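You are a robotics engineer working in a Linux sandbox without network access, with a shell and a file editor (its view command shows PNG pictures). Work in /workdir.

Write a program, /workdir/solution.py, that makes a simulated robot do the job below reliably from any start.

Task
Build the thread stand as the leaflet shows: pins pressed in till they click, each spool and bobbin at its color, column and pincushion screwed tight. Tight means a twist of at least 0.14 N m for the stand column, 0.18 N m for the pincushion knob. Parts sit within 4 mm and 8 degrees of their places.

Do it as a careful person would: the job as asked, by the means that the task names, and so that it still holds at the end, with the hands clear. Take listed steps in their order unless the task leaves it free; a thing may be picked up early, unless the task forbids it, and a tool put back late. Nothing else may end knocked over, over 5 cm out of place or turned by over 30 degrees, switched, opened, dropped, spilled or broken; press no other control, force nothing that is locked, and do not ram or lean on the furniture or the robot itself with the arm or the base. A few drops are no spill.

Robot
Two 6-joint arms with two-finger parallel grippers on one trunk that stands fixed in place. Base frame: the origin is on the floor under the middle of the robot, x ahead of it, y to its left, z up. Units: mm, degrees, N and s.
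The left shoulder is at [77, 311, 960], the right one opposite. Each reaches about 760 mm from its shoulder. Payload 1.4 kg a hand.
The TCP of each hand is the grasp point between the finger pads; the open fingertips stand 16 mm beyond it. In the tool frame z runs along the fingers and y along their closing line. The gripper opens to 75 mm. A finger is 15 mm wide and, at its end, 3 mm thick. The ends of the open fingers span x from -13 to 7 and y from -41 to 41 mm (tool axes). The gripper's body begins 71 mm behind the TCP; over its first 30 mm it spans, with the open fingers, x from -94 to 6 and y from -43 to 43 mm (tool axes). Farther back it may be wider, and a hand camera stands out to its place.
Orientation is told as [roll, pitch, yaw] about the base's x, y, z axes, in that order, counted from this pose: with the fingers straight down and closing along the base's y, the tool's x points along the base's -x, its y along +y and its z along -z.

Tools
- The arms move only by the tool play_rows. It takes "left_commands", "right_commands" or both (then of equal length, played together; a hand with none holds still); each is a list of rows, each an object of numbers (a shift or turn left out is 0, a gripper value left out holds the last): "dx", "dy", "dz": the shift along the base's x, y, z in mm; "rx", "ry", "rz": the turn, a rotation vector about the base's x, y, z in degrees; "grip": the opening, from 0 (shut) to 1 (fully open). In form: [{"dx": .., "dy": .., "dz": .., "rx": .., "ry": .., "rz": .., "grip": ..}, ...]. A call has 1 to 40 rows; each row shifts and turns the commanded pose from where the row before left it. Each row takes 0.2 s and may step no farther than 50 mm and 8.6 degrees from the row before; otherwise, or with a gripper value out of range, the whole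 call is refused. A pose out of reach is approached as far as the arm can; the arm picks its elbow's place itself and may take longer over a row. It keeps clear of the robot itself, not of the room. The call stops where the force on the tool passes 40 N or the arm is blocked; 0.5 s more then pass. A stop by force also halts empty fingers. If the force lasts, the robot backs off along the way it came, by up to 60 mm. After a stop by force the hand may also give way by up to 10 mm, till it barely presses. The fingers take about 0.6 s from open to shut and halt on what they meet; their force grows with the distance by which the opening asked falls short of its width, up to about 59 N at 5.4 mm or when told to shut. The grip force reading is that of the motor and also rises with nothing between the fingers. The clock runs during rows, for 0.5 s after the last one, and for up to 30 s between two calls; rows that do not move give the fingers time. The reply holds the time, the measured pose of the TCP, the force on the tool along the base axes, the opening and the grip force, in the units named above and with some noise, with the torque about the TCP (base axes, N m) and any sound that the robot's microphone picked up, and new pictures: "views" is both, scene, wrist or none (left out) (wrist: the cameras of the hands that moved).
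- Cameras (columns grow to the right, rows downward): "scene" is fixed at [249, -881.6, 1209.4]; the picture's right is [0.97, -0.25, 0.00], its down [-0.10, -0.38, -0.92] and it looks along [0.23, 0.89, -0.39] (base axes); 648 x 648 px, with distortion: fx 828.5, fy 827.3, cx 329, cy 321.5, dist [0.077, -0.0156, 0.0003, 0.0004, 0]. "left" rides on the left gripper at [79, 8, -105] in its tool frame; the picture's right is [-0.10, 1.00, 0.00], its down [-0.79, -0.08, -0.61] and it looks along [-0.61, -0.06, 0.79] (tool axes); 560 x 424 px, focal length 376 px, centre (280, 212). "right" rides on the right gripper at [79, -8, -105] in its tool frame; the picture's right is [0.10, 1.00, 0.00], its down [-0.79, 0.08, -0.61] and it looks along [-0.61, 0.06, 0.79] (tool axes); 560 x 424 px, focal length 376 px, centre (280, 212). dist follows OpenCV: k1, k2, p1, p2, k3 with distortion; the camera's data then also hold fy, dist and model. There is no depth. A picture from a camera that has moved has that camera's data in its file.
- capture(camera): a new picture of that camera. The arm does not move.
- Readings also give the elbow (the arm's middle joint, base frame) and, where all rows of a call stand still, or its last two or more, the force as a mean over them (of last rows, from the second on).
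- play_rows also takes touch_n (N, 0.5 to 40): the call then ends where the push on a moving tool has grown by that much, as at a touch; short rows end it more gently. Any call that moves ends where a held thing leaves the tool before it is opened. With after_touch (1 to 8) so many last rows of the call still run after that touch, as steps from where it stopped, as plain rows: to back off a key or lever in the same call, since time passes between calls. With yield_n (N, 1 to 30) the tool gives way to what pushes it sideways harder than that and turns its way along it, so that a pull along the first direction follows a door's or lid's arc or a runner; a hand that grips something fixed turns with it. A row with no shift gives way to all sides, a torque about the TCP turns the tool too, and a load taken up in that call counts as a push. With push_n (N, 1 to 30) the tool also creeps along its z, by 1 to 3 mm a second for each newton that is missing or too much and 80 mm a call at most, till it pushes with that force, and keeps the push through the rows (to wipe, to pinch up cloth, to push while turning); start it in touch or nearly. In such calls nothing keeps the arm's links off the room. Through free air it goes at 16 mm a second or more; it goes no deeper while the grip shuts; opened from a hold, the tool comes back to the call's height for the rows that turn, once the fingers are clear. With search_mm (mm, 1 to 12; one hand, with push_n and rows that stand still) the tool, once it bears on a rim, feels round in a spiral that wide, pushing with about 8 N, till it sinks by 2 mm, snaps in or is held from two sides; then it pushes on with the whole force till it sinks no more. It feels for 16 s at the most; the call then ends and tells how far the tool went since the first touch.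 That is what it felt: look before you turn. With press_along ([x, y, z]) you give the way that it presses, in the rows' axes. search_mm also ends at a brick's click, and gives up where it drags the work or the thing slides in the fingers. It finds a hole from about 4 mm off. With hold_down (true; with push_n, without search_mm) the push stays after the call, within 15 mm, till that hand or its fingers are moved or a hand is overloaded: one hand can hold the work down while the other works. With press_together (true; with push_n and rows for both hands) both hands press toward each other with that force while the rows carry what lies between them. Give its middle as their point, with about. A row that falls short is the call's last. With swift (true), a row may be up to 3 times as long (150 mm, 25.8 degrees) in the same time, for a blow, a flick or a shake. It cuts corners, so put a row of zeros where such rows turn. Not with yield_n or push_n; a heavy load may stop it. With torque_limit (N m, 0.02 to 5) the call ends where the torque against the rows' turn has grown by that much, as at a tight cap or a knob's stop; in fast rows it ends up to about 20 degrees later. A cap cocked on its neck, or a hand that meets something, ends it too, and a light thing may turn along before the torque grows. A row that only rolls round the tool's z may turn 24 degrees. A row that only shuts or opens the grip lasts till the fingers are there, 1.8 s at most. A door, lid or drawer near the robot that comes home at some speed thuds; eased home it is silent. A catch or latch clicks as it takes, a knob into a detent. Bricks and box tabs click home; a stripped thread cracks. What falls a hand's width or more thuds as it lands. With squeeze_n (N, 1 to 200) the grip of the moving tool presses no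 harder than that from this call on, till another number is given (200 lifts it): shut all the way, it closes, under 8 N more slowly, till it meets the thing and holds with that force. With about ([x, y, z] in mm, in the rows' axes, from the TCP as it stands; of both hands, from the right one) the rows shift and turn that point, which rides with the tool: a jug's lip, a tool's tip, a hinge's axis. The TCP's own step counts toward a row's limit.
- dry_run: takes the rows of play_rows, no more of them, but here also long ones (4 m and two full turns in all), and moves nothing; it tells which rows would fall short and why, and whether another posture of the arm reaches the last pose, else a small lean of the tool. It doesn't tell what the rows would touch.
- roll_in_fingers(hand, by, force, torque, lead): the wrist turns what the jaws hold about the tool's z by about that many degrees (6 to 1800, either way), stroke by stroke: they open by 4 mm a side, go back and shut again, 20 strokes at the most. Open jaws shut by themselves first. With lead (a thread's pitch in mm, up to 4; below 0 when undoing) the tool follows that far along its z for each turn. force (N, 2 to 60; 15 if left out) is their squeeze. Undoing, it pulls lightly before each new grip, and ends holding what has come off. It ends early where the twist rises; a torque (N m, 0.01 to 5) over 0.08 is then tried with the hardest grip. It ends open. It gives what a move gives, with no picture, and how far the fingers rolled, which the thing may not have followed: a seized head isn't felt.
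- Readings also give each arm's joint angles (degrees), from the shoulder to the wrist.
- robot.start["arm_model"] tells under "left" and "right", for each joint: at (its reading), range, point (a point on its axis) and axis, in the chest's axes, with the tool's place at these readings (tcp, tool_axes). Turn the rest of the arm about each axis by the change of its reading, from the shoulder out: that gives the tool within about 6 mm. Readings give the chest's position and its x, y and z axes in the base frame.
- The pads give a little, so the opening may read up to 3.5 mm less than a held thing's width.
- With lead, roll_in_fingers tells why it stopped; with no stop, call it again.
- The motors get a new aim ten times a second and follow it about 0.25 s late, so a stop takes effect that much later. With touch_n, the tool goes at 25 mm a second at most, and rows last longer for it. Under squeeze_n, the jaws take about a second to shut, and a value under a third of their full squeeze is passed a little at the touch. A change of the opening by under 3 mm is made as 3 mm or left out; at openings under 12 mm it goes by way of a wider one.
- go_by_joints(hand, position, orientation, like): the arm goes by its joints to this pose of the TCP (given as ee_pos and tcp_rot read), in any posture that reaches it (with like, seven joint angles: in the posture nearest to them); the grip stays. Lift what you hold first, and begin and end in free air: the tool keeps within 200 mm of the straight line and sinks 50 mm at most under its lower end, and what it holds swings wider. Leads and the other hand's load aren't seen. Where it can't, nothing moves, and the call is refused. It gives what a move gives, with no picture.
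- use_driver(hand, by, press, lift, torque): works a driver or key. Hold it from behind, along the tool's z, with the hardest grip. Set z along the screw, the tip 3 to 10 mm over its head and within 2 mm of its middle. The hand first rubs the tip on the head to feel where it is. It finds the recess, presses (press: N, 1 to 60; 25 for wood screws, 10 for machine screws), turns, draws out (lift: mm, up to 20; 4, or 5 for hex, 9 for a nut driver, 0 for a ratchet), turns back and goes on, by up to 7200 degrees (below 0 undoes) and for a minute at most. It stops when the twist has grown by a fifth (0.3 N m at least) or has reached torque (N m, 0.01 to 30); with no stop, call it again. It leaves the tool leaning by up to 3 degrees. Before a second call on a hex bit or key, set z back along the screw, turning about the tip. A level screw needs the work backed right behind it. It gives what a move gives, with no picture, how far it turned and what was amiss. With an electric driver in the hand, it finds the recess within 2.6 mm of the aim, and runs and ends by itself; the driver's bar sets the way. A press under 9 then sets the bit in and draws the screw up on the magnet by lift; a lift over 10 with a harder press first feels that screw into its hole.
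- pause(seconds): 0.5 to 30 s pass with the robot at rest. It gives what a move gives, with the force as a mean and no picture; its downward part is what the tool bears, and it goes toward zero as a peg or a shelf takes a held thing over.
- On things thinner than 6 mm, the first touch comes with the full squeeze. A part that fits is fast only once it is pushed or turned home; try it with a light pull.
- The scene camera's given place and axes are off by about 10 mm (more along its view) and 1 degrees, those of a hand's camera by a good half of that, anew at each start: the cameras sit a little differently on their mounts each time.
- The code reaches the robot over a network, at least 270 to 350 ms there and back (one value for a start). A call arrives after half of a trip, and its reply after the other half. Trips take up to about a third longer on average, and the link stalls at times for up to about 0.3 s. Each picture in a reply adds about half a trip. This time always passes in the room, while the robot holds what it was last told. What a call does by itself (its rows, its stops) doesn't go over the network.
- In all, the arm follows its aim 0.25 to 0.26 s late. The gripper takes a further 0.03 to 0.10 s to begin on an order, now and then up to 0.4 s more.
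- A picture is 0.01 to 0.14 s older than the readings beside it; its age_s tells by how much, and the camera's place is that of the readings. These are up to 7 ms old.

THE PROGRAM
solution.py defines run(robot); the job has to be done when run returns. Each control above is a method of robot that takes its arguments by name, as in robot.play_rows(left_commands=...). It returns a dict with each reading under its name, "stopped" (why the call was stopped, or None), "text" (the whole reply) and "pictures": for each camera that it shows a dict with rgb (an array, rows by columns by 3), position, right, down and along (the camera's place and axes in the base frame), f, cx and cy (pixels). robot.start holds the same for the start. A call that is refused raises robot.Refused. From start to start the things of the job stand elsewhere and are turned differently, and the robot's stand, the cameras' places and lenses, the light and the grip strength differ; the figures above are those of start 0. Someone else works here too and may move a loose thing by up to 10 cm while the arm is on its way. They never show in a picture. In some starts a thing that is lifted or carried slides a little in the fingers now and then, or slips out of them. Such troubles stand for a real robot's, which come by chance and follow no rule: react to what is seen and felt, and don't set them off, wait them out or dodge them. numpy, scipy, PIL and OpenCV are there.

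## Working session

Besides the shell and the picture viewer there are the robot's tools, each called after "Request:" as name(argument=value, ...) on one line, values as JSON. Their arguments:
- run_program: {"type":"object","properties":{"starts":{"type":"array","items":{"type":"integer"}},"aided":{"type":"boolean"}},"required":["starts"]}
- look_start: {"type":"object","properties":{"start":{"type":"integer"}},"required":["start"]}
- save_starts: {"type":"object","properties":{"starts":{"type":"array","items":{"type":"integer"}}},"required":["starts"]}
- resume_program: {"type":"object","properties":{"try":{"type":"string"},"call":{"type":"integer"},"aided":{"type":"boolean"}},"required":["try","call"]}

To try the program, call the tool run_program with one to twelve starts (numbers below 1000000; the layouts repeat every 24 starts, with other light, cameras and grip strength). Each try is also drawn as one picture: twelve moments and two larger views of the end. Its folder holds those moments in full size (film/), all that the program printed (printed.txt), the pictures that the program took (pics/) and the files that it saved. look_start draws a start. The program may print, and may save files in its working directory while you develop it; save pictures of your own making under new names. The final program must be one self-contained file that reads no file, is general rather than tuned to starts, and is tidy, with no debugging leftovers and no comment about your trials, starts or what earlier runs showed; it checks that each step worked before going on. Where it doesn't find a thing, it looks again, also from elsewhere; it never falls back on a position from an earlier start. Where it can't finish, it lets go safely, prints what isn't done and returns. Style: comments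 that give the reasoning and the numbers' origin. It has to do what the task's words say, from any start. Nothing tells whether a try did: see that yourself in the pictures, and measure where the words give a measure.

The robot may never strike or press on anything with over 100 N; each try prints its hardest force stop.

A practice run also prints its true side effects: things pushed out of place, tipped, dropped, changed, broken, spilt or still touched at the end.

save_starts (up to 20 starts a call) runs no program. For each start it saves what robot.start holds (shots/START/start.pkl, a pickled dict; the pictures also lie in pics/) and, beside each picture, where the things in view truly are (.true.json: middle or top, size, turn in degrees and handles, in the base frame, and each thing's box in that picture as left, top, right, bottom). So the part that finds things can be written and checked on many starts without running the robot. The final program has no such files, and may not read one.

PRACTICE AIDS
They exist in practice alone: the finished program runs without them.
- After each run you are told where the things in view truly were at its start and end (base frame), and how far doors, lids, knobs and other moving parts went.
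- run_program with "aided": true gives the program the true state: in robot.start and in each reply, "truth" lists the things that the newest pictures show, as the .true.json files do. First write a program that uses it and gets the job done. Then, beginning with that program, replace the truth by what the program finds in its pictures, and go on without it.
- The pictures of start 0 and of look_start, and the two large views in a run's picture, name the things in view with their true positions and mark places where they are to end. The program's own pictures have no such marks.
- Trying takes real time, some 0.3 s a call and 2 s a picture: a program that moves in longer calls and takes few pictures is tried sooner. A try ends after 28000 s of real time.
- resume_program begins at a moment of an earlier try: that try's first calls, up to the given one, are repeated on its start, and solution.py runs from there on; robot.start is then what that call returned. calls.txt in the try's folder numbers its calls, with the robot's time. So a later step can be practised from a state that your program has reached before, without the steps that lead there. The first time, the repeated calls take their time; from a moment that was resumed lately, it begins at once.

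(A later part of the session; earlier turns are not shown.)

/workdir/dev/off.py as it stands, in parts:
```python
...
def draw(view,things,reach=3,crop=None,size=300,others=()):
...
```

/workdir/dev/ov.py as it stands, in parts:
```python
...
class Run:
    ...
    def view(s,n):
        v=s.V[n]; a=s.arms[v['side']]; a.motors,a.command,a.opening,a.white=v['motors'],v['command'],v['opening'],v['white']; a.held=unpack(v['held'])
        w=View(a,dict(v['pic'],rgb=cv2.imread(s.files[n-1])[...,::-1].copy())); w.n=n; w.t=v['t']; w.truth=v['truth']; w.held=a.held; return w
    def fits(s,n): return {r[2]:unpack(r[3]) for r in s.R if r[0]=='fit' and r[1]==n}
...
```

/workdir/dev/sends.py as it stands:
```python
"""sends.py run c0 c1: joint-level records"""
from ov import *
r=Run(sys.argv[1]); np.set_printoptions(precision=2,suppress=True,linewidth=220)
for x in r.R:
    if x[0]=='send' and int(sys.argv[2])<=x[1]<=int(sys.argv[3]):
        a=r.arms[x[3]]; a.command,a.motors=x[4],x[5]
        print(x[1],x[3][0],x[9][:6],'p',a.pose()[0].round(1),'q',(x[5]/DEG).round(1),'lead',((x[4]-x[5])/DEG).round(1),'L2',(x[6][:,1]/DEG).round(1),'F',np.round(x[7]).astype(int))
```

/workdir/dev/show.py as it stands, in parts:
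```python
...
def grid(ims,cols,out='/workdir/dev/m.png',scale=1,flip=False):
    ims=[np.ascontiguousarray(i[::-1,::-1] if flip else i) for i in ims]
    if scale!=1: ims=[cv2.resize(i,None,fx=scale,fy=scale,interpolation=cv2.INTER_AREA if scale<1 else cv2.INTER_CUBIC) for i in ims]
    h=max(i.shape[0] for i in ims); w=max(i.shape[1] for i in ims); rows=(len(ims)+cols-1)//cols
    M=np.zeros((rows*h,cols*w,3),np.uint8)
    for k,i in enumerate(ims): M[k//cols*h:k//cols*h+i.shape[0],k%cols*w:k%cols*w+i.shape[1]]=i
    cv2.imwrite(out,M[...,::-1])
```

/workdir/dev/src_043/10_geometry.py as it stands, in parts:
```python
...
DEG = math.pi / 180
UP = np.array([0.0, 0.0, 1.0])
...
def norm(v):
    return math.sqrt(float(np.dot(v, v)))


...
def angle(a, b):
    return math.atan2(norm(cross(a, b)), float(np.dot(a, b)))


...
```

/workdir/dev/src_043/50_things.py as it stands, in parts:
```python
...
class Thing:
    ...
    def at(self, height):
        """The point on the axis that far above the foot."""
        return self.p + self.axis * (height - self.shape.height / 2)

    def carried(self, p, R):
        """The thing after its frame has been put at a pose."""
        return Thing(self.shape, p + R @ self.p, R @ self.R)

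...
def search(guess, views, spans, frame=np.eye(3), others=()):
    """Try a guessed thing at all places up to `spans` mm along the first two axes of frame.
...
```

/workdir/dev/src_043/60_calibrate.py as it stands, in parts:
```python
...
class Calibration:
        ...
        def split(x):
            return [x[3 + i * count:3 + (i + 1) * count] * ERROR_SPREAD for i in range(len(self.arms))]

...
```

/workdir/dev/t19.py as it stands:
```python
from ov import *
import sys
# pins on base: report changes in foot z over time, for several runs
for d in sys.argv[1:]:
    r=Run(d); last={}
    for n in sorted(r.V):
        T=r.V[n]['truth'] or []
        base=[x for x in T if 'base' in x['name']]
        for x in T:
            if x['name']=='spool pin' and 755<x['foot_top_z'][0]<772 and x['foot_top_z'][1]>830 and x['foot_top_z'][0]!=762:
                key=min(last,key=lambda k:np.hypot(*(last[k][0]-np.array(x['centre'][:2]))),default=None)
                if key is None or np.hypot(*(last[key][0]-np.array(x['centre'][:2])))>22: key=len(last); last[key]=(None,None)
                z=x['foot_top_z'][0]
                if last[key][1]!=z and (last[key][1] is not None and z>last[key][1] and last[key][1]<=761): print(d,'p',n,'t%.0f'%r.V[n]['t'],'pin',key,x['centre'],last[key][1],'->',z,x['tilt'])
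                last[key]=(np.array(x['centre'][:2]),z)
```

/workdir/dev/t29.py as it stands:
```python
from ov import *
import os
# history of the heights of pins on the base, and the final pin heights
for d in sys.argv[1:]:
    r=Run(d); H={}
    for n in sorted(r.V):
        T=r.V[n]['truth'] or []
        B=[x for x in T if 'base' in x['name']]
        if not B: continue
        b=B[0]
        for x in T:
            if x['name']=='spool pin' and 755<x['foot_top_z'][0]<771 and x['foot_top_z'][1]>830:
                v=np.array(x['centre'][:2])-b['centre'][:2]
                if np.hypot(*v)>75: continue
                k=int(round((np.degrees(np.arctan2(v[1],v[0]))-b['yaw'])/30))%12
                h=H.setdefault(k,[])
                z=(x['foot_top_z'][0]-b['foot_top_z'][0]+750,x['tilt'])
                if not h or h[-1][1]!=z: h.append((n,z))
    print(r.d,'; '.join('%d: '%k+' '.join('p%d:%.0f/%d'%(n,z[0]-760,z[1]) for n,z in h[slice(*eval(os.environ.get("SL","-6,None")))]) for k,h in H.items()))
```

```bash
cd /workdir/dev; sed -n '461,490p' ../runs/043_start177/out.txt | cut -c1-170; python - <<'EOF'
from ov import *
r=Run('043_start177')
for n in range(166,176):
    T=r.V[n]['truth'] if n in r.V else []
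    print(n,[(x['name'][-5:],x['centre'],x['foot_top_z'],x['tilt']) for x in T if np.hypot(x['centre'][0]-452,x['centre'][1]+52)<15])
EOF
python sends.py 043_start177 574 588
```

```text
1237 c560 p163 ===== purple spool
1245 c562 p165 inspect purple spool [539.6 188.7 781.8] -> purple spool [538.8 188.8 780.8] t0 s0.58 e267 cpu1
1245 c562 p165 route  left lean24 d0 az-13 c0.0 -> left lean24 d0 az-2 c0.1 [344.4 -37.2 794.6] t0 SEAT gap 7.0 cpu2
1252 c564 p166   refit 1 d [0.1 1.6 0.8] s0.68 e180
1252 c564 p166   refit 3 d [0.2 1.5 0.7] s0.61 e448
1254 c565 p167   refit 1 d [-0.5 -1.4 -0.2] s0.57 e174
1254 c565 p167   refit 4 d [-0.5 -1.4 -0.2] s0.60 e623
1257 c567 p167   settle 0.4 in 1
1259 c568 p167   close 26.2 14.4
1262 c569 p168   held d [ 0.8  0.  -0.4] turn [-0.   0.6  0. ] s0.55 e127  w 26.2
1266 c570 p169   base [397.7 -17.1 761. ] d [-0.6  0.5 -0.5] yaw+0.4 s0.65 e286
1266 c570 p169   held d [ 1.   0.  -0.7] turn [-0.1  0.6  0. ] s0.61 e142  w 26.2
1266 c570 p169   base [397.7 -17.1 761. ] d [-0.  -0.  -0.5] yaw-0.0 s0.65 e286
1271 c573 p169   settle 0.3 in 2
1272 c574 p170   held d [ 1.2  0.  -1. ] turn [-0.   0.5  0. ] s0.63 e145  w 26.2
1272 c574 p170   base [397.2 -17.1 761.8] d [-0.5 -0.   0.3] yaw+0.0 s0.65 e280
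1279 c578 p170   sink 12.3: [ -2.3   1.7 -13.6] in 4 F [1.  0.4 0.7]
1280 c579 p171   held d [ 1.1 -0.  -0.9] turn [ 0.   0.5 -0. ] s0.59 e137  w 26.2
1280 c579 p171   base [396.9 -17.3 761.6] d [-0.3 -0.2  0.1] yaw-0.1 s0.63 e257
1280 c579 p171   depth 8.8 bel 827.0 true 826.0 t1
1293 c585 p171   sink 1.7: [ 0.5  0.  -0.8] in 5 F [-3.7  0.7  9.7]
1294 c586 p172   held d [ 0.9 -0.  -0.8] turn [ 0.   0.2 -0. ] s0.60 e139  w 26.2
1294 c586 p172   base [397.  -15.8 761.1] d [ 0.   1.5 -0.4] yaw+0.3 s0.63 e241
1294 c586 p172   lowered True 63.5 bel 772.3 true 772.0 t1
1294 c586 p172 inserted purple spool
1301 c589 p173   base [400.5 -15.4 761.6] d [3.5 0.4 0.1] yaw-0.1 s0.66 e411
1301 c589 p173 height purple spool s0.75 t1 1.1
1301 c589 p173 checked purple spool 1.1 looks 0
1301 c589 p173 ===== red bobbin
1310 c591 p175 inspect red bobbin [386.3 226.1 760.3] -> red bobbin [386.  230.  761.9] t32 s0.54 e117 cpu1
166 [('spool', [452.0, -53.0, 794.0], [772.0, 817.0], 0), ('l pin', [451.0, -52.0, 798.0], [760.0, 835.0], 0)]
167 [('spool', [452.0, -53.0, 794.0], [772.0, 817.0], 0), ('l pin', [451.0, -52.0, 798.0], [760.0, 835.0], 0)]
168 [('spool', [452.0, -53.0, 794.0], [772.0, 817.0], 0), ('l pin', [451.0, -52.0, 798.0], [760.0, 835.0], 0)]
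169 [('spool', [452.0, -53.0, 794.0], [772.0, 817.0], 0), ('l pin', [451.0, -52.0, 798.0], [760.0, 835.0], 0)]
170 [('spool', [452.0, -53.0, 794.0], [772.0, 817.0], 0), ('l pin', [451.0, -52.0, 798.0], [760.0, 835.0], 0)]
171 [('spool', [452.0, -53.0, 794.0], [772.0, 817.0], 0), ('l pin', [451.0, -52.0, 798.0], [760.0, 835.0], 0)]
172 [('spool', [452.0, -53.0, 794.0], [772.0, 817.0], 0), ('l pin', [451.0, -52.0, 798.0], [760.0, 835.0], 0)]
173 [('spool', [451.0, -53.0, 794.0], [772.0, 817.0], 0), ('l pin', [451.0, -52.0, 800.0], [762.0, 838.0], 1)]
174 [('spool', [451.0, -53.0, 794.0], [772.0, 817.0], 0), ('l pin', [451.0, -52.0, 800.0], [762.0, 838.0], 1)]
175 [('spool', [451.0, -53.0, 794.0], [772.0, 817.0], 0), ('l pin', [451.0, -52.0, 800.0], [762.0, 838.0], 1)]
574 l view p [345.1 -37.9 874.3] q [-52.4  31.9  87.5  42.   18.3 -48.8] lead [-0.7  0.4  0.2 -0.2  0.5 -1. ] L2 [-1.9  1.5] F [-1  0  1]
575 l sink p [343.7 -36.6 866.7] q [-52.5  32.7  87.8  41.9  18.2 -48.8] lead [-0.6  1.7 -0.  -0.   0.5 -1.1] L2 [-1.9  1.5] F [0 0 1]
576 l sink p [343.6 -36.5 863.9] q [-52.5  33.   88.   41.6  18.3 -48.8] lead [-0.6  1.9 -0.2  0.2  0.5 -1.1] L2 [-1.9  1.5] F [1 0 2]
577 l sink p [343.5 -36.4 863.8] q [-52.5  33.1  87.9  41.7  18.3 -48.8] lead [-0.6  1.7 -0.1  0.1  0.4 -1. ] L2 [-1.9  1.5] F [0 0 2]
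578 l sink p [342.9 -36.2 860.7] q [-52.5  33.5  87.8  41.7  18.3 -48.9] lead [-0.6  1.7 -0.1  0.1  0.4 -0.9] L2 [-1.9  1.5] F [1 0 1]
579 l view p [342.8 -36.2 860.5] q [-52.6  33.5  87.9  41.7  18.3 -48.9] lead [-0.5  1.7 -0.1  0.1  0.4 -0.9] L2 [-1.9  1.5] F [0 0 2]
580 l follow p [343.9 -35.4 806.6] q [-52.2  37.4  94.8  29.6  17.9 -47.3] lead [ 0.1  1.4  0.5 -0.5 -0.7  0.4] L2 [-1.9  1.5] F [1 0 1]
581 l sink p [344.3 -35.3 806.4] q [-52.1  37.5  94.8  29.5  17.8 -47.4] lead [ 0.   1.7  0.5 -0.3 -0.6  0.4] L2 [-1.9  1.5] F [-2 -1  4]
582 l sink p [344.2 -35.4 806.1] q [-52.2  37.5  94.8  29.5  18.  -47.4] lead [ 0.1  2.1  0.5 -0.3 -0.8  0.5] L2 [-1.9  1.5] F [-2  0  6]
583 l sink p [344.5 -35.3 806.1] q [-52.1  37.5  94.8  29.4  17.9 -47.3] lead [ 0.   2.5  0.5 -0.3 -0.7  0.3] L2 [-1.9  1.5] F [-2  1  7]
584 l sink p [344.4 -35.3 805.9] q [-52.1  37.5  94.8  29.4  17.9 -47.3] lead [ 0.1  2.9  0.5 -0.2 -0.7  0.3] L2 [-1.9  1.5] F [-4  2  8]
585 l sink p [344.4 -35.3 805.8] q [-52.1  37.5  94.8  29.4  17.9 -47.3] lead [ 0.1  3.2  0.5 -0.2 -0.7  0.3] L2 [-1.9  1.5] F [-4  1 10]
586 l view p [344.4 -35.3 805.8] q [-52.1  37.5  94.8  29.4  17.9 -47.3] lead [ 0.1  3.2  0.5 -0.2 -0.7  0.3] L2 [-1.9  1.5] F [-3  1  8]
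587 l relax p [345.8 -34.6 806.8] q [-52.1  37.5  94.7  29.5  18.  -47.3] lead [-0.1  0.9  0.5 -0.3 -0.4  0.3] L2 [-1.9  1.5] F [-2  0  5]
```

```bash
cd /workdir/runs; for d in 04[1-3]_*; do n=$(grep -c "press True" $d/out.txt); m=$(grep -c "press False True" $d/out.txt); k=$(grep -c "press False False" $d/out.txt); echo -n "$d $n/$m/$k; "; done; echo; grep -A1 "press False" 043_*/out.txt | grep -v "^--" | cut -c1-150
```

```text
041_start149 1/0/0; 042_start149 1/1/0; 043_start134 5/0/0; 043_start149 4/1/0; 043_start151 5/0/0; 043_start160 5/0/0; 043_start161 5/0/0; 043_start162 5/0/0; 043_start163 5/0/0; 043_start164 5/0/0; 043_start165 5/0/0; 043_start172 5/0/0; 043_start176 5/0/0; 043_start177 5/0/0; 
043_start149/out.txt: 676 c262 p70 press False True 9 F [-0.8 -0.6  0.6]
043_start149/out.txt- 676 c262 p70   lowered True 13.1 bel 759.5 true 772.0 t3
```

```bash
cd /workdir/dev; python - <<'EOF'
from ov import *
ims=[]
for d,n in [('043_start149',68),('043_start149',70),('043_start177',70),('043_start177',94),('043_start160',78),('043_start163',79),('043_start172',92),('043_start176',94)]:
    r=Run(d); w=r.view(n); F=r.fits(n); h=F.get('held') or w.held.carried(*w.tool)
    im=draw(w,[h],crop=(h.at(68),26),size=330,others=[h])[::-1,::-1].copy(); cv2.putText(im,f'{d[9:]} p{n}',(4,16),0,.5,(255,0,255),1); ims.append(im)
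grid(ims,4)
EOF
```

```text
Traceback (most recent call last):
  File "<stdin>", line 4, in <module>
AttributeError: 'NoneType' object has no attribute 'carried'
```

View /workdir/dev/m.png

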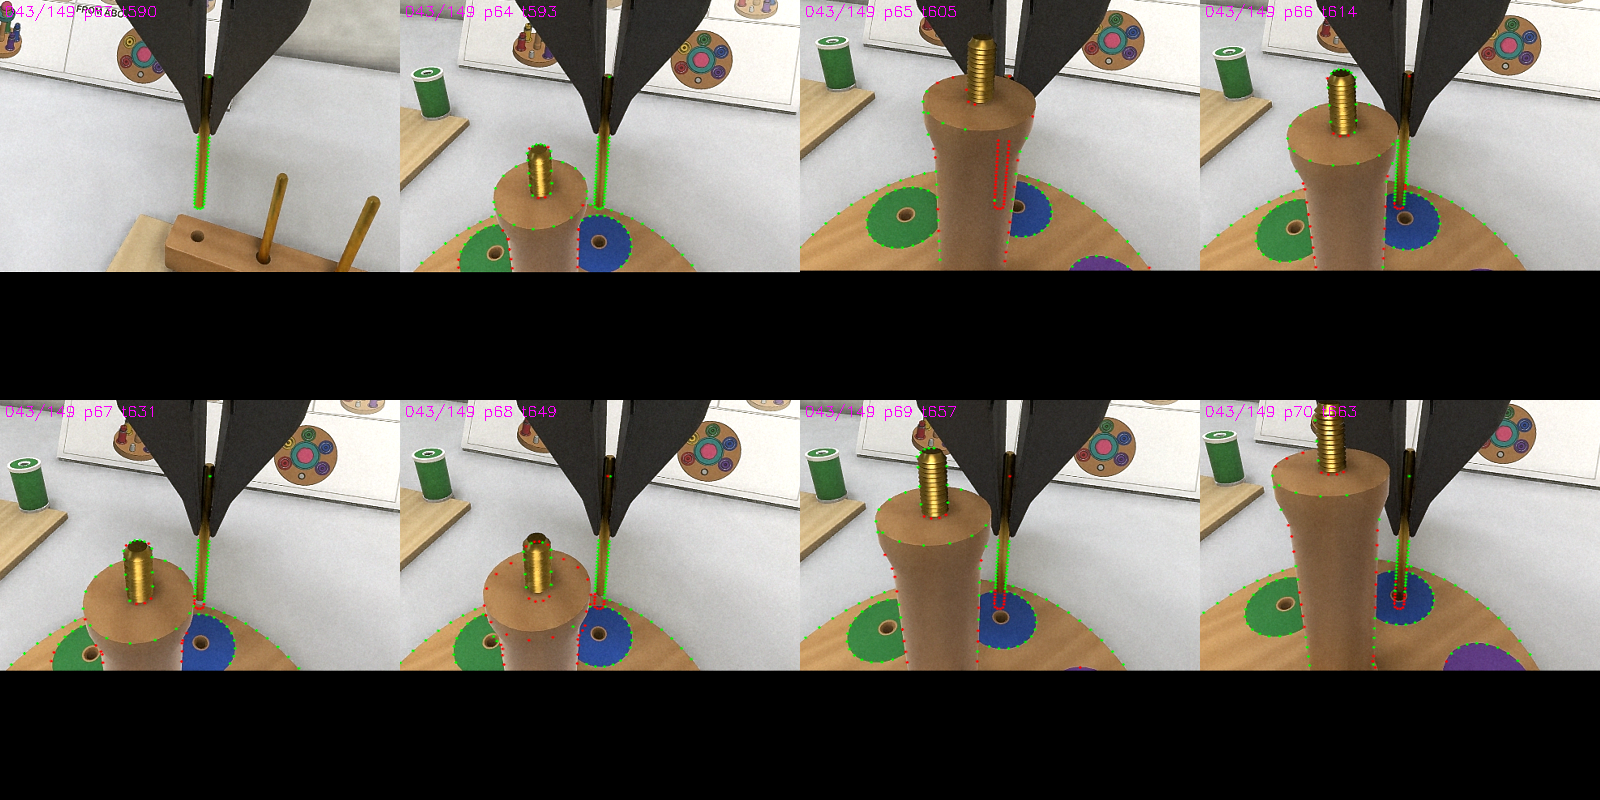

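```bash
cd /workdir/dev; cat > t30.py <<'EOF'
from ov import *
import re
TN={'spool':'embroidery spool','bobbin':'bobbin','dish':'notions dish','thimble':'thimble','pin':'spool pin','column':'stand column','pincushion':'pincushion knob'}
for d in sorted(glob.glob('/workdir/runs/04[03]_*'))+sorted(glob.glob('/workdir/runs/03[6-9]_*')):
    d=d.split('/')[-1]
    try: r=Run(d)
    except Exception: continue
    for line in open(f'/workdir/runs/{d}/out.txt'):
        if 'SLID' in line or 'does not show' in line and '!' in line and 'sight_held' in line:
            n=int(re.search(r' p(\d+)',line).group(1)); h=r.fits(n).get('held') or (r.view(n).held and r.view(n).held.carried(*r.view(n).tool))
            T=[x for x in r.V[n]['truth'] or [] if h is not None and x['name']==TN[h.shape.name.split()[-1]] and norm(x['centre']-h.p)<30]
            print(d[:3],d[9:],h and h.shape.name,' '.join(line.split()[2:])[:80],'| true tilt',[t['tilt'] for t in T],'bel %.0f'%(angle(h.axis,UP)/DEG) if h else '')
EOF
python t30.py 2>&1 | tail -60
```

```text
040 142 pin p99 held d [3.6 0. 4.4] turn [ 0.1 0. -0.1] s0.76 e35 SLID w 3.6 | true tilt [8] bel 1
040 142 red spool p164 held d [1.8 0.2 1.1] turn [-0.2 0.1 0.2] s0.54 e124 SLID w 25.9 | true tilt [1] bel 1
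040 142 red spool p165 held d [ 2.9 -0.1 4.2] turn [ 0.1 0.2 -0.1] s0.56 e130 SLID w 26.0 | true tilt [0] bel 0
040 142 blue spool p196 held d [1.2 0. 3.4] turn [ 0. -0.4 -0. ] s0.50 e113 SLID w 26.0 | true tilt [1] bel 1
040 144 pin p71 held d [-3. 0.4 -3.6] turn [ 0.5 -0. -0.4] s0.89 e35 SLID w 3.7 | true tilt [8] bel 0
040 144 dish p301 held d [ 1.3 -0.7 2.4] turn [3.4 0.6 0.7] s0.87 e173 SLID w 3.9 | true tilt [3] bel 3
040 149 pin p66 held d [-14.1 -0.1 2.5] turn [ -2.7 -35.9 1.6] s0.31 e8 SLID w 3.9 | true tilt [4] bel 30
040 150 red spool p128 held d [-1.5 0.1 -2.2] turn [ 0.2 -0.1 -0.1] s0.70 e149 SLID w 26.2 | true tilt [0] bel 0
040 150 yellow spool p138 held d [-1.2 0.1 -2.4] turn [-0.1 -0.1 0. ] s0.56 e116 SLID w 25.9 | true tilt [0] bel 0
040 150 dish p257 held d [0.7 0.5 1.8] turn [-3.1 1. -0. ] s0.84 e180 SLID w 3.8 | true tilt [4] bel 3
043 134 yellow spool p151 held d [-1.6 0.1 -3.4] turn [ 0.1 -0.3 -0. ] s0.64 e132 SLID w 26.3 | true tilt [0] bel 0
043 134 purple spool p181 held d [-1.7 0.1 -3. ] turn [-0.1 -0.1 0. ] s0.69 e141 SLID w 26.0 | true tilt [1] bel 1
043 134 thimble p257 held d [-0.7 0.1 -1.4] turn [ 2.3 -5.9 -1.3] s0.50 e18 SLID w 15.5 | true tilt [6] bel 6
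043 149 pin p492 ! sight_held the pin does not show between the fingers | true tilt [107] bel 91
043 149 pin p493 ! sight_held the pin does not show between the fingers | true tilt [110] bel 92
043 151 green spool p156 held d [-1.9 -0.1 -1.9] turn [ 0.2 0.3 -0.1] s0.53 e120 SLID w 26.0 | true tilt [1] bel 1
043 151 thimble p248 held d [-1.3 -0.2 -4.5] turn [ 4.8 12.1 -2.1] s0.53 e18 SLID w 16.2 | true tilt [1] bel 13
043 160 dish p275 held d [ 2. 0. -2.4] turn [-2.6 -4.9 0.3] s0.86 e185 SLID w 3.8 | true tilt [7] bel 8
043 160 dish p276 held d [ 0.6 -1. 1.7] turn [ 5.6 1.2 -0.2] s0.89 e191 SLID w 3.4 | true tilt [4] bel 3
043 161 blue spool p157 held d [-2.1 0.1 -1.2] turn [-0.1 0.1 0.1] s0.61 e139 SLID w 25.9 | true tilt [0] bel 1
043 161 purple bobbin p225 held d [-1.8 0.3 -3.5] turn [ 0.1 0.4 -0. ] s0.68 e63 SLID w 19.6 | true tilt [0] bel 0
043 161 thimble p237 ! sight_held the thimble does not show between the fingers | true tilt [0] bel 1
043 161 thimble p239 held d [-1. -0. -4.3] turn [ 0. -6. -0.] s0.50 e17 SLID w 15.9 | true tilt [3] bel 4
043 161 dish p254 held d [-0.6 0.4 0.2] turn [-0.7 -0.1 0.1] s0.88 e175 SLID w 3.3 | true tilt [1] bel 1
043 162 blue spool p166 held d [-1.5 0. -1.9] turn [-0. 0.2 0. ] s0.63 e144 SLID w 26.4 | true tilt [0] bel 0
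043 163 blue spool p158 held d [-2. 0. -1.8] turn [-0. 0. 0.] s0.64 e143 SLID w 25.8 | true tilt [0] bel 1
043 163 dish p245 held d [2.1 1. 0.9] turn [-0.6 2.3 0.1] s0.45 e92 SLID w 3.0 | true tilt [3] bel 3
043 163 dish p246 held d [ 2.3 -1. -0.3] turn [-1.8 -2.5 0.3] s0.91 e188 SLID w 3.0 | true tilt [3] bel 3
043 164 red spool p139 held d [-1.5 -0.1 -2.9] turn [ 0.1 0.2 -0. ] s0.69 e143 SLID w 26.3 | true tilt [179] bel 0
043 164 green spool p165 held d [-1.2 -0.1 -1.9] turn [ 0. -0.1 -0. ] s0.62 e136 SLID w 26.3 | true tilt [1] bel 1
043 176 blue spool p166 held d [-1.6 -0. -1.7] turn [ 0.2 -0.2 -0.1] s0.64 e145 SLID w 25.9 | true tilt [0] bel 0
043 176 blue spool p167 held d [ 1.5 -0. 3. ] turn [-0.1 0.4 0. ] s0.67 e153 SLID w 25.9 | true tilt [1] bel 1
043 176 thimble p244 held d [-2. -0.1 -3.1] turn [ 4.5 0.1 -2.6] s0.49 e17 SLID w 15.8 | true tilt [0] bel 6
043 177 green spool p145 held d [-1. 0. -2.3] turn [ 0.2 0.5 -0.1] s0.63 e150 SLID w 26.2 | true tilt [1] bel 1
036 105 green bobbin p204 ! sight_held the green bobbin does not show between the fingers | true tilt [2] bel 0
036 105 thimble p243 ! sight_held the thimble does not show between the fingers | true tilt [95] bel 94
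036 105 dish p290 held d [2.9 0.2 0.9] turn [ 2. 1.2 -0.2] s0.89 e181 SLID w 3.1 | true tilt [10] bel 10
036 68 pin p80 held d [4.3 0.3 3.3] turn [-0.8 0. 0.6] s0.93 e50 SLID w 3.8 | true tilt [6] bel 2
036 68 pin p87 held d [4.3 0.4 4.2] turn [-0.4 0. 0.3] s0.88 e50 SLID w 3.8 | true tilt [15] bel 1
036 71 purple spool p168 held d [-2.5 0.1 -2.1] turn [ 0.3 -0.2 -0.1] s0.63 e142 SLID w 25.9 | true tilt [0] bel 0
036 76 red spool p122 ! sight_held the red spool does not show between the fingers | true tilt [0] bel 1
036 76 red spool p123 held d [-2. 0.1 -2.4] turn [ 0.1 -0.1 -0.1] s0.49 e110 SLID w 26.0 | true tilt [0] bel 0
036 80 blue spool p153 held d [-2.7 0.1 -2.9] turn [-0. -0.1 0. ] s0.70 e155 SLID w 26.2 | true tilt [0] bel 0
036 88 purple spool p178 held d [-1.3 0. -3. ] turn [-0. 0. 0.] s0.70 e146 SLID w 26.0 | true tilt [0] bel 0
036 88 dish p266 held d [ 1.7 -0.3 3.2] turn [ 3. 0.3 -0.3] s0.90 e193 SLID w 3.1 | true tilt [5] bel 5
038 100 pin p140 held d [ 9.3 -0.7 13.6] turn [ 0.4 42. 1.7] s0.88 e2 SLID w 3.6 | true tilt [] bel 48
038 100 pin p142 ! sight_held the pin does not show between the fingers | true tilt [] bel 2
038 100 thimble p354 held d [ 0.3 -0.1 1.4] turn [-0. 0. -0.] s0.49 e18 SLID w 16.6 | true tilt [95] bel 85
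038 110 red spool p245 held d [1.2 0. 2.3] turn [-0. -0.6 0. ] s0.58 e135 SLID w 25.8 | true tilt [1] bel 1
038 110 green spool p264 held d [-1.6 -0. -1.5] turn [ 0. -0.1 -0. ] s0.59 e142 SLID w 26.4 | true tilt [0] bel 0
038 118 pin p64 held d [ 7. -0.2 9. ] turn [-0.1 0. 0.1] s0.75 e52 SLID w 3.7 | true tilt [0, 0] bel 0
038 118 pin p65 held d [-3.8 0. -6.3] turn [-0.1 0. 0.1] s0.78 e49 SLID w 3.7 | true tilt [1] bel 1
038 118 pin p230 held d [-1.6 2.1 1.7] turn [-1.9 -5.9 2.1] s0.52 e29 SLID w 3.7 | true tilt [] bel 6
038 118 pin p231 held d [-14.6 -1.6 1.1] turn [ 2.4 -30. 0. ] s0.66 e31 SLID w 3.7 | true tilt [] bel 30
038 118 green spool p289 held d [3.5 0. 1.6] turn [-0.4 1.8 0.2] s0.49 e115 SLID w 25.9 | true tilt [0] bel 1
038 118 purple spool p310 held d [-3.2 -0.1 -3.9] turn [ 0.4 -0.1 -0.2] s0.55 e124 SLID w 26.3 | true tilt [0] bel 1
038 118 green bobbin p328 held d [-2.2 0. -3.2] turn [-1.5 0.8 0.5] s0.62 e60 SLID w 20.0 | true tilt [0] bel 2
038 118 dish p529 held d [1.7 0. 2.1] turn [-2.1 -0.3 0.2] s0.80 e171 SLID w 3.3 | true tilt [4] bel 4
038 129 pin p162 held d [-3.3 -0.1 -8.9] turn [-0.4 -0. 0.2] s0.82 e30 SLID w 3.8 | true tilt [3] bel 3
038 98 pin p168 held d [11.6 -1.7 9.9] turn [ 1.8 0.1 -1.7] s0.66 e39 SLID w 3.7 | true tilt [29] bel 2
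```

```bash
cd /workdir/dev; SL=0,14 python t29.py 040_start147; for d in $(ls -d ../runs/03[5-9]_* ../runs/040_* | xargs -n1 basename); do python t19.py $d 2>/dev/null; done | head -30
```

```text
040_start147 5: p67:8/0 p68:0/1 p77:0/0 p165:0/1 p166:0/2 p167:0/1 p185:0/0 p208:5/1 p218:5/0 p219:5/1 p221:5/2 p225:5/6 p226:5/5 p233:5/3; 3: p84:8/2 p88:10/2 p90:8/2 p99:10/1 p108:7/2 p109:0/1 p118:0/0 p175:0/1 p187:0/0 p262:0/2 p264:0/1 p265:0/2 p274:0/1 p292:0/0; 11: p119:6/1 p120:0/1 p129:0/0 p198:0/2 p199:0/1 p210:0/0 p283:0/1 p284:0/2 p293:0/1 p305:0/0
036_start88 p 280 t2016 pin 2 [425.0, 44.0, 798.0] 760.0 -> 761.0 0
038_start129 p 162 t1221 pin 0 [419.0, -81.0, 808.0] 760.0 -> 771.0 5
040_start132 p 272 t1935 pin 2 [357.0, 75.0, 798.0] 760.0 -> 761.0 1
040_start135 p 141 t1139 pin 4 [408.0, -59.0, 799.0] 760.0 -> 761.0 0
040_start135 p 175 t1378 pin 1 [473.0, 23.0, 799.0] 760.0 -> 761.0 0
040_start135 p 177 t1405 pin 0 [509.0, -4.0, 799.0] 760.0 -> 761.0 0
040_start135 p 211 t1628 pin 3 [445.0, -92.0, 798.0] 760.0 -> 761.0 1
040_start135 p 249 t1901 pin 4 [402.0, -36.0, 798.0] 760.0 -> 761.0 0
040_start142 p 135 t1073 pin 5 [485.0, 45.0, 805.0] 760.0 -> 768.0 4
040_start144 p 137 t1105 pin 1 [426.0, 61.0, 798.0] 760.0 -> 761.0 0
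040_start144 p 176 t1318 pin 1 [426.0, 61.0, 798.0] 760.0 -> 761.0 1
040_start144 p 198 t1464 pin 4 [484.0, 74.0, 798.0] 760.0 -> 761.0 0
040_start144 p 320 t2273 pin 1 [429.0, 63.0, 798.0] 760.0 -> 761.0 0
040_start147 p 208 t1513 pin 0 [396.0, 62.0, 803.0] 760.0 -> 765.0 1
040_start149 p 181 t1498 pin 1 [511.0, 2.0, 802.0] 760.0 -> 765.0 179
```

```bash
cd /workdir; sed -n 1,168p src/40_view.py; cat src/55_shapes.py
```

```text
# ---------------------------------------------------------------------------
# Pictures
# ---------------------------------------------------------------------------

# Labels of pixels. ROUGH marks outlines instead: those that are known only to a millimetre.
(RED, YELLOW, GREEN, BLUE, PURPLE, TEAL, PINK,
 WOOD, BOARD, BRASS, PALE, DARK, GREY_SPOT, WARM_SPOT, HIDDEN, ROUGH) = (1 << i for i in range(16))
# Hue (degrees), saturation and brightness of each material, with the table as white.
MATERIALS = {RED: (350, 16, .5, 1, .12, 9), YELLOW: (41, 62, .5, 1, .2, 9),
             GREEN: (85, 155, .28, 1, .1, 9), BLUE: (205, 238, .36, 1, .1, 9),
             PURPLE: (252, 310, .28, 1, .1, 9), TEAL: (160, 200, .2, 1, .1, 9),
             PINK: (322, 354, .3, .72, .15, 9), WOOD: (20, 36, .38, .8, .18, 9),
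             BOARD: (30, 44, .2, .47, .4, 9), BRASS: (28, 60, .56, 1, .1, 9),
             PALE: (0, 360, 0, .2, .35, 9), DARK: (0, 360, 0, 1, 0, .33)}


class View:
    """A picture from a hand camera, with the arm's readings when it was taken."""

    def __init__(self, arm, picture):
        self.arm, self.opening = arm, arm.opening
        self.motors, self.going = arm.motors, arm.going
        self.f, self.centre = picture["f"], np.array([picture["cx"], picture["cy"]]) - 0.5
        self.image = self.balanced(picture["rgb"])
        hue, saturation, value = cv2.split(cv2.cvtColor(cv2.GaussianBlur(self.image, (0, 0), 0.7),
                                                        cv2.COLOR_RGB2HSV))
        self.labels = np.zeros(hue.shape, np.uint16)
        for bit, (h0, h1, s0, s1, v0, v1) in MATERIALS.items():
            in_hue = (hue >= h0) & (hue <= h1) if h0 < h1 else (hue >= h0) | (hue <= h1)
            self.labels[in_hue & (saturation >= s0) & (saturation <= s1) & (value >= v0) & (value <= v1)] |= bit
        self.mark_spots(hue, saturation, value)
        self.bars = self.edge_maps()
        self.place()

    def mark_spots(self, hue, saturation, value):
        """Bare metal has no steady colour, but it stands out from what is round it."""
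        small = np.clip(self.image[::2, ::2] * 170, 0, 255).astype(np.uint8)
        contrast = self.image - cv2.resize(cv2.medianBlur(small, 25), hue.shape[::-1]) / np.float32(170)
        grey = ((saturation < 0.12) & (value > 0.6)).astype(np.float32)
        table = (cv2.blur(grey * value, (61, 61)) + 0.05) / (cv2.blur(grey, (61, 61)) + 0.05)
        unlike_table = (abs(value - table) > 0.13) | (saturation > 0.1)
        self.labels[(abs(contrast).max(2) > 0.11) & (saturation < 0.25) & unlike_table] |= GREY_SPOT
        self.labels[(contrast[..., 2] < -0.12) & (saturation > 0.35) & (hue > 25) & (hue < 60)] |= WARM_SPOT

    def edge_maps(self):
        """How clearly an edge runs through each pixel (0 to 255), for 8 directions of its normal."""
        soft = cv2.GaussianBlur(self.image, (0, 0), 0.9)
        x, y = cv2.Sobel(soft, -1, 1, 0) / 8, cv2.Sobel(soft, -1, 0, 1) / 8
        plain, slanted = (x * x - y * y).sum(2), 2 * (x * y).sum(2)
        slopes = np.sqrt(np.maximum([plain * math.cos(a) + slanted * math.sin(a)
                                     for a in np.arange(8) * math.pi / 4], 0))
        # The grain of a picture gives slopes of up to about 0.008.
        slopes = np.maximum(slopes - 0.008, 0)
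        return (255 * slopes / (slopes + 0.025)).astype(np.uint8)

    def balanced(self, rgb):
        """Scale the channels so that the table, which is bright and nearly grey, is 1."""
        some = rgb[::4, ::4].reshape(-1, 3).astype(np.float32) + 1
        some = some[some[:, 1] > 0.55 * np.percentile(some[:, 1], 90)]
        red, blue = np.log(some[:, [0, 2]] / some[:, 1:2]).T
        grey = some[(abs(red) < 0.2) & (blue > -0.27) & (blue < 0.25)]
        if len(grey) > 1200 or self.arm.white is None:
            self.arm.white = np.median(grey if len(grey) else some, axis=0)
        return rgb.astype(np.float32) / self.arm.white

    def camera(self, errors):
        """The tool's and the camera's poses under a calibration."""
        p, R = self.arm.pose_at(self.motors + errors[BACKLASH] * self.going, errors)
        shift, axes = self.arm.lens(errors)
        return (p, R), (p + R @ shift, R @ axes)

    def place(self):
        """Take up the arm's present calibration, and blank out the hand and the border."""
        self.tool, (self.eye, self.axes) = self.camera(self.arm.errors)
        p, R = self.tool
        hand = np.zeros(self.labels.shape, np.uint8)
        pieces = [np.vstack([finger_corners(cut, self.opening, side) for cut in pair])
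                  for side in (-1, 1) for pair in zip(FINGER_CUTS, FINGER_CUTS[1:])]
        x, z = CARRIAGE_EDGE
        pieces.append(np.array([(x, y, depth) for y in (-80, 80) for depth in (z, -110)]))
        for piece in pieces:
            hull = cv2.convexHull(self.project(p + piece @ R.T).round().astype(np.int32))
            cv2.fillConvexPoly(hand, hull, 1)
        hand[[0, -1]] = hand[:, [0, -1]] = 1
        self.labels &= HIDDEN - 1
        self.labels[cv2.dilate(hand, np.ones((5, 5), np.uint8)) > 0] |= HIDDEN

    def project(self, points):
        local = (points - self.eye) @ self.axes
        return local[..., :2] / np.maximum(local[..., 2:], 1.0) * self.f + self.centre

    def labels_at(self, pixels):
        rows, columns = self.labels.shape
        return self.labels[np.clip(pixels[..., 1] + 0.5, 0, rows - 1).astype(int),
                           np.clip(pixels[..., 0] + 0.5, 0, columns - 1).astype(int)]

    def trace(self, outline):
        """An outline's pixels and outward normals.

        An outline holds points, their tangents, a way into the material on one side,
        that material, and the one on the other side (0: any other).
        """
        points, tangents, inward = outline[:3]
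        pixels = self.project(points)
        along = self.project(points + 0.1 * tangents) - pixels
        normals = along[:, ::-1] * [1, -1] / (np.hypot(*along.T)[:, None] + 1e-9)
        normals[((self.project(points + 0.1 * inward) - pixels) * normals).sum(1) > 0] *= -1
        return pixels, normals

    def match(self, outline, shifts):
        """For each shift in pixels, how well each point of an outline agrees with the picture.

        An edge with the right material inside counts up to 1, a bare spot -0.25, and
        a point out of sight nothing.
        """
        pixels, normals = self.trace(outline)
        rows, columns = self.labels.shape
        spots = pixels[:, None] + shifts
        u, v = np.clip(spots + 0.5, 0, [columns - 1, rows - 1]).astype(int).transpose(2, 0, 1)
        direction = np.round(np.arctan2(normals[:, 1], normals[:, 0]) * 8 / math.pi).astype(int) % 8
        inner = self.labels_at(spots - 2 * normals[:, None]) & outline[3][:, None] > 0
        agreement = self.bars[direction[:, None], v, u] * np.where(inner, 1.25, 0.4) / 255 - 0.25
        return np.where(self.labels[v, u] & HIDDEN, 0, agreement)

    def agreement(self, outline):
        return self.match(outline, np.zeros((1, 2))).sum()

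    def edges(self, outline, reach):
        """Look for each point of an outline along its normal, up to `reach` pixels off.

        Returns which points are in sight, how sure each find is (0 to 1), the normals
        and the pixels found.
        """
        inner, outer = outline[3:]
        pixels, normals = self.trace(outline)
        # Half-pixel steps; 6 more at each end for telling the materials.
        offsets = np.arange(-2 * reach - 6, 2 * reach + 7) / 2
        lines = (pixels[:, None] + normals[:, None] * offsets[:, None]).astype(np.float32)
        # Three lines side by side even out the grain.
        aside = (normals[:, None, ::-1] * [1.2, -1.2]).astype(np.float32)
        colours = sum(cv2.remap(self.image, lines + k * aside, None, cv2.INTER_LINEAR, borderMode=cv2.BORDER_REPLICATE)
                      for k in (-1, 0, 1)) / 3
        labels = self.labels_at(lines)
        count = len(offsets) - 12

        def share(mask, *shifts):
            return sum(mask[:, 6 + s:6 + s + count].astype(np.float32) for s in shifts) / len(shifts)

        is_inner = (labels & inner[:, None]) > 0
        is_outer = np.where(outer[:, None] > 0, (labels & outer[:, None]) > 0, ~is_inner)
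        hidden = (labels & HIDDEN) > 0
        slope = np.zeros(labels.shape, np.float32)
        slope[:, 1:-1] = np.sqrt(((colours[:, 2:] - colours[:, :-2]) ** 2).sum(2))
        peaks = np.zeros_like(hidden)
        peaks[:, 1:-1] = (slope[:, 1:-1] >= slope[:, 2:]) & (slope[:, 1:-1] > slope[:, :-2])
        sure = share(peaks, 0) * np.clip(share(slope, 0) / 0.035 - 0.5, 0, 1) * (share(hidden, -2, 0, 2) == 0)
        sure *= 0.3 + 0.7 * share(is_inner, -3, -4, -6)
        merit = sure * np.sqrt(share(slope, 0)) * (0.4 + 0.6 * share(is_outer, 3, 4, 6))
        best = (merit * (1 - 0.5 * (offsets[6:-6] / reach) ** 2)).argmax(1)
        index = np.arange(len(pixels))
        # The edge lies at the middle of the slope's hump.
        near = best[:, None] + np.arange(3, 10)
        hump = np.maximum(slope[index[:, None], near] - 0.55 * slope[index, best + 6][:, None], 0) + 1e-9
        found_at = (hump * offsets[near]).sum(1) / hump.sum(1)
        in_sight = ~hidden[:, len(offsets) // 2]
        return in_sight, in_sight * sure[index, best], normals, pixels + normals * found_at[:, None]


def mirrored(lower_half, height):
    """The whole profile of a part that is alike at both ends."""
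    materials = [corner[2] for corner in lower_half]
    upper = zip(lower_half[::-1], materials[-2::-1] + [0])
    return lower_half + [(r, height - z, material) for (r, z, _), material in upper]


# The profiles are measured from close pictures. Bores count as dark spots.
METAL = GREY_SPOT | DARK
BASE = BaseShape()
STUD = Shape("base stud", [(0, 0, 0), (3.9, 0, BRASS), (3.9, 12, BRASS), (2.9, 13, BRASS), (0, 13, 0)])
PEG = Shape("peg", [(0, 0, 0), (5.5, 0, WOOD), (5.5, 12, WOOD), (3.5, 14, WOOD), (0, 14, 0)])
COLUMN = Shape("column", [(0, 0, DARK), (4.2, 0, WOOD), (12.4, 0, WOOD), (12.4, 12.7, WOOD), (10.3, 21.6, WOOD),
                          (10.3, 81, WOOD), (12.4, 89.6, WOOD), (12.4, 94.8, WOOD), (2.9, 94.8, BRASS),
                          (2.9, 107.8, BRASS), (1.7, 109, BRASS), (0, 109, 0)])
# A pin's end mirrors the colour of the disc that it nears.
GLOSS = BRASS | WOOD | DARK | RED | YELLOW | GREEN
PIN = Shape("pin", mirrored([(0, 0, GLOSS), (1.7, 0, GLOSS), (2.5, 0.8, GLOSS), (2.5, 12, BRASS)], 75), reversible=True)
SPOOLS = {name: Shape(name + " spool", mirrored(
    [(0, 0, DARK), (3.3, 0, PALE), (5, 0, colour), (11.4, 0, PALE), (13.5, 0, PALE), (13.5, 3.2, PALE),
     (12.8, 3.2, colour)], 45), reversible=True) for name, colour in COLOURS.items()}
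BOBBINS = {name: Shape(name + " bobbin", mirrored(
    [(0, 0, DARK), (3, 0, colour), (10, 0, colour), (10, 0.8, colour), (9.15, 0.8, colour)], 11.6),
    reversible=True) for name, colour in COLOURS.items()}
# The thimble's side mirrors whatever it stands on.
MIRROR = METAL | PALE | BOARD | WOOD
THIMBLE = Shape("thimble", [(0, 0, DARK), (7, 0, MIRROR), (8.9, 0, MIRROR), (7.8, 19, MIRROR),
                            (6.9, 22, METAL | PALE), (0, 22, 0)])
DISH_FLOOR = 3.4
DISH = Shape("dish", [(0, 0, 0), (3.4, 0, TEAL), (37.5, 0, TEAL), (39.1, 14.5, TEAL), (35.5, 14.5, TEAL),
                      (35.1, DISH_FLOOR, TEAL), (3.4, DISH_FLOOR, 0), (0, DISH_FLOOR, 0)])
CLOTH = PINK | ROUGH
CUSHION = Shape("pincushion", [(0, 0, DARK), (3.2, 0, WOOD), (11.8, 0, WOOD), (11.8, 13.5, WOOD),
                               (20.8, 19, WOOD | BOARD), (20.8, 30.5, CLOTH)]
                + [(22 * math.cos(a), 36.2 + 14.3 * math.sin(a), CLOTH) for a in np.arange(0, 91, 15) * DEG])
```

```bash
cd /workdir/dev; grep -n " p20[5-9] \| p21[0-9] \| p22[0-9] " ../runs/040_start147/out.txt | grep -v "  base\|refit\|settle" | cut -c1-160 | head -50; python - <<'EOF'
from ov import *
r=Run('040_start147')
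for n in list(range(205,210))+[225,226,233,300,320]:
    T=r.V[n]['truth'] if n in r.V else []
    print(n,[(x['name'][-5:],x['centre'],x['foot_top_z'],x['tilt']) for x in T if np.hypot(x['centre'][0]-396,x['centre'][1]-62)<15 or 'base' in x['name']])
r=Run('040_start149')
for n in list(range(178,184)):
    T=r.V[n]['truth'] if n in r.V else []
    print(n,[(x['name'][-5:],x['centre'],x['foot_top_z'],x['tilt']) for x in T if np.hypot(x['centre'][0]-511,x['centre'][1]-2)<25])
EOF
```

```text
595:1498 c738 p205   held d [0.2 0.2 0.4] turn [-0.7 -0.1  0.2] s0.65 e60  w 19.4
598:1503 c741 p206   held d [0.  0.2 0.6] turn [-0.6 -0.3  0.2] s0.67 e62  w 19.4
601:1505 c743 p207   held d [0.2 0.1 0.4] turn [-1.1  0.   0.3] s0.66 e61  w 19.4
603:1512 c747 p207   sink 13.7: [ -4.4   3.8 -14.6] in 4 F [-0.7 -0.4  1.6]
604:1513 c748 p208   held d [ 0.6  0.4 -0.1] turn [ 0.   0.5 -0. ] s0.64 e58  w 19.4
606:1513 c748 p208   depth 8.2 bel 827.8 true 826.0 t2
607:1525 c755 p208   sink 11.4: [ 0.2  0.4 -8.6] in 7 F [0.  0.3 3. ]
608:1526 c756 p209   held d [ 0.5  0.4 -0. ] turn [ 0.4 -2.2 -0.1] s0.55 e50  w 19.4
610:1526 c756 p209   lowered True 16.9 bel 819.0 true 817.0 t1
611:1526 c756 p209 inserted red bobbin
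613:1531 c759 p210 height red bobbin s0.59 t3 -0.2
614:1531 c759 p210 checked red bobbin -0.2 looks 0
615:1531 c759 p210 ===== yellow bobbin
616:1538 c761 p212 inspect yellow bobbin [418.6 306.  766.1] -> yellow bobbin [418.9 306.2 765.2] t0 s0.71 e164 cpu1
617:1538 c761 p212 route  left lean18 d12 az1 c0.0 -> left lean18 d12 az-47 c1.6 [398.7  64.2 822.9] t0 SEAT gap 7.0 cpu1
623:1551 c766 p214   close 19.8 15.2
624:1553 c767 p215   held d [-1.8  0.1 -0.8] turn [-0.5 -0.4  0.1] s0.65 e59  w 19.8
626:1557 c768 p216   held d [-1.7  0.  -0.8] turn [-0.   0.1  0. ] s0.64 e57  w 19.8
629:1562 c771 p217   held d [-1.1  0.1 -1.4] turn [ 0.1  0.  -0. ] s0.64 e59  w 19.8
632:1575 c782 p218   held d [-1.1  0.1 -1.4] turn [-0.1  0.2  0. ] s0.66 e60  w 19.8
635:1588 c792 p219   held d [-1.1  0.2 -1.5] turn [-0.3  0.1  0.1] s0.64 e59  w 19.8
637:1594 c796 p219   sink 13.3: [ 1.1 -1.1 -1. ] in 4 F [-1.   1.2  6.7]
638:1596 c797 p220   held d [-1.1  0.1 -1.5] turn [-0.1  0.4  0. ] s0.65 e59  w 19.8
640:1596 c797 p220   depth -5.9 bel 841.9 true 840.0 t2
641:1596 c797 p220   held d [0.2 0.1 0.4] turn [-0.4  2.6  0.1] s0.43 e46  w 19.8
643:1596 c797 p220   bears yellow bobbin -5.9
645:1610 c808 p221   held d [-0.4  0.1 -0.4] turn [ 0.4 -1.4 -0.1] s0.51 e53  w 19.8
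648:1624 c819 p222   held d [-0.4  0.1 -0.5] turn [ 0.2 -1.8 -0.1] s0.54 e56  w 19.8
651:1637 c830 p223   held d [-0.4  0.  -0.4] turn [ 1.  -1.1 -0.3] s0.52 e53  w 19.8
654:1651 c841 p224   held d [-0.1  0.2  0. ] turn [ 0.1  0.9 -0. ] s0.46 e49  w 19.8
656:1659 c846 p224   sink 12.2: [ 2.9 -2.4 -5.9] in 5 F [-0.3  1.   3.3]
657:1660 c847 p225   held d [-0.3  0.1 -0.2] turn [-0.2 -0.7  0.1] s0.41 e43  w 19.8
659:1660 c847 p225   depth 0.2 bel 835.6 true 837.0 t9
661:1672 c854 p226   held d [0.2 0.5 0.5] turn [-0.5  2.8  0.2] s0.48 e48  w 19.8
664:1686 c865 p227   held d [0.3 0.4 0.6] turn [-0.4  3.3  0.1] s0.50 e50  w 19.8
667:1699 c876 p228   held d [0.2 0.2 0.3] turn [-0.4  2.1  0.1] s0.46 e49  w 19.8
670:1703 c879 p229   held d [0.4 0.3 0.6] turn [-1.   3.6  0.3] s0.51 e53  w 19.8
672:1713 c885 p229   sink 13.9: [-2.4  1.4 -8. ] in 6 F [-1.3  3.2  3.3]
205 [(' base', [376.0, 7.0, 767.0], [750.0, 785.0], 0), ('spool', [393.0, 60.0, 794.0], [772.0, 817.0], 0), ('l pin', [393.0, 61.0, 798.0], [760.0, 835.0], 0)]
206 [(' base', [376.0, 7.0, 767.0], [750.0, 785.0], 0), ('spool', [393.0, 60.0, 794.0], [772.0, 817.0], 0), ('l pin', [393.0, 61.0, 798.0], [760.0, 835.0], 0)]
207 [(' base', [376.0, 7.0, 767.0], [750.0, 785.0], 0), ('spool', [393.0, 60.0, 794.0], [772.0, 817.0], 0), ('l pin', [393.0, 61.0, 798.0], [760.0, 835.0], 0)]
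208 [(' base', [377.0, 7.0, 767.0], [750.0, 785.0], 0), ('spool', [396.0, 61.0, 794.0], [772.0, 817.0], 0), ('l pin', [396.0, 62.0, 803.0], [765.0, 840.0], 1)]
209 [(' base', [377.0, 7.0, 767.0], [750.0, 785.0], 0), ('spool', [396.0, 62.0, 794.0], [772.0, 817.0], 0), ('l pin', [396.0, 62.0, 803.0], [765.0, 841.0], 1)]
225 [(' base', [377.0, 7.0, 767.0], [750.0, 785.0], 0), ('spool', [399.0, 59.0, 795.0], [772.0, 819.0], 3), ('obbin', [396.0, 63.0, 845.0], [837.0, 852.0], 9), ('l pin', [399.0, 58.0, 803.0], [765.0, 840.0], 6)]
226 [(' base', [377.0, 7.0, 767.0], [750.0, 785.0], 0), ('spool', [398.0, 59.0, 795.0], [772.0, 818.0], 2), ('obbin', [395.0, 65.0, 853.0], [847.0, 859.0], 1), ('l pin', [398.0, 59.0, 803.0], [765.0, 840.0], 5)]
233 [(' base', [377.0, 7.0, 767.0], [750.0, 785.0], 0), ('spool', [397.0, 60.0, 795.0], [772.0, 817.0], 0), ('l pin', [398.0, 59.0, 803.0], [765.0, 841.0], 3)]
300 [(' base', [377.0, 7.0, 767.0], [750.0, 785.0], 0), ('spool', [396.0, 61.0, 794.0], [772.0, 817.0], 0), ('obbin', [396.0, 61.0, 823.0], [817.0, 829.0], 180), ('l pin', [396.0, 61.0, 803.0], [766.0, 841.0], 1)]
320 [(' base', [377.0, 8.0, 767.0], [750.0, 785.0], 0), ('spool', [396.0, 62.0, 794.0], [772.0, 817.0], 0), ('obbin', [396.0, 62.0, 823.0], [817.0, 829.0], 180), ('l pin', [397.0, 62.0, 803.0], [766.0, 841.0], 1)]
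178 [('l pin', [509.0, 11.0, 798.0], [760.0, 835.0], 0)]
179 [('l pin', [509.0, 11.0, 798.0], [760.0, 835.0], 0)]
180 [('l pin', [509.0, 11.0, 798.0], [760.0, 835.0], 0)]
181 [('spool', [510.0, 2.0, 794.0], [772.0, 817.0], 0), ('l pin', [511.0, 2.0, 802.0], [765.0, 840.0], 179)]
182 [('spool', [510.0, 2.0, 794.0], [772.0, 817.0], 0), ('l pin', [511.0, 2.0, 802.0], [765.0, 840.0], 179)]
183 [('spool', [506.0, -14.0, 794.0], [772.0, 817.0], 0), ('l pin', [507.0, -14.0, 802.0], [765.0, 840.0], 180)]
```

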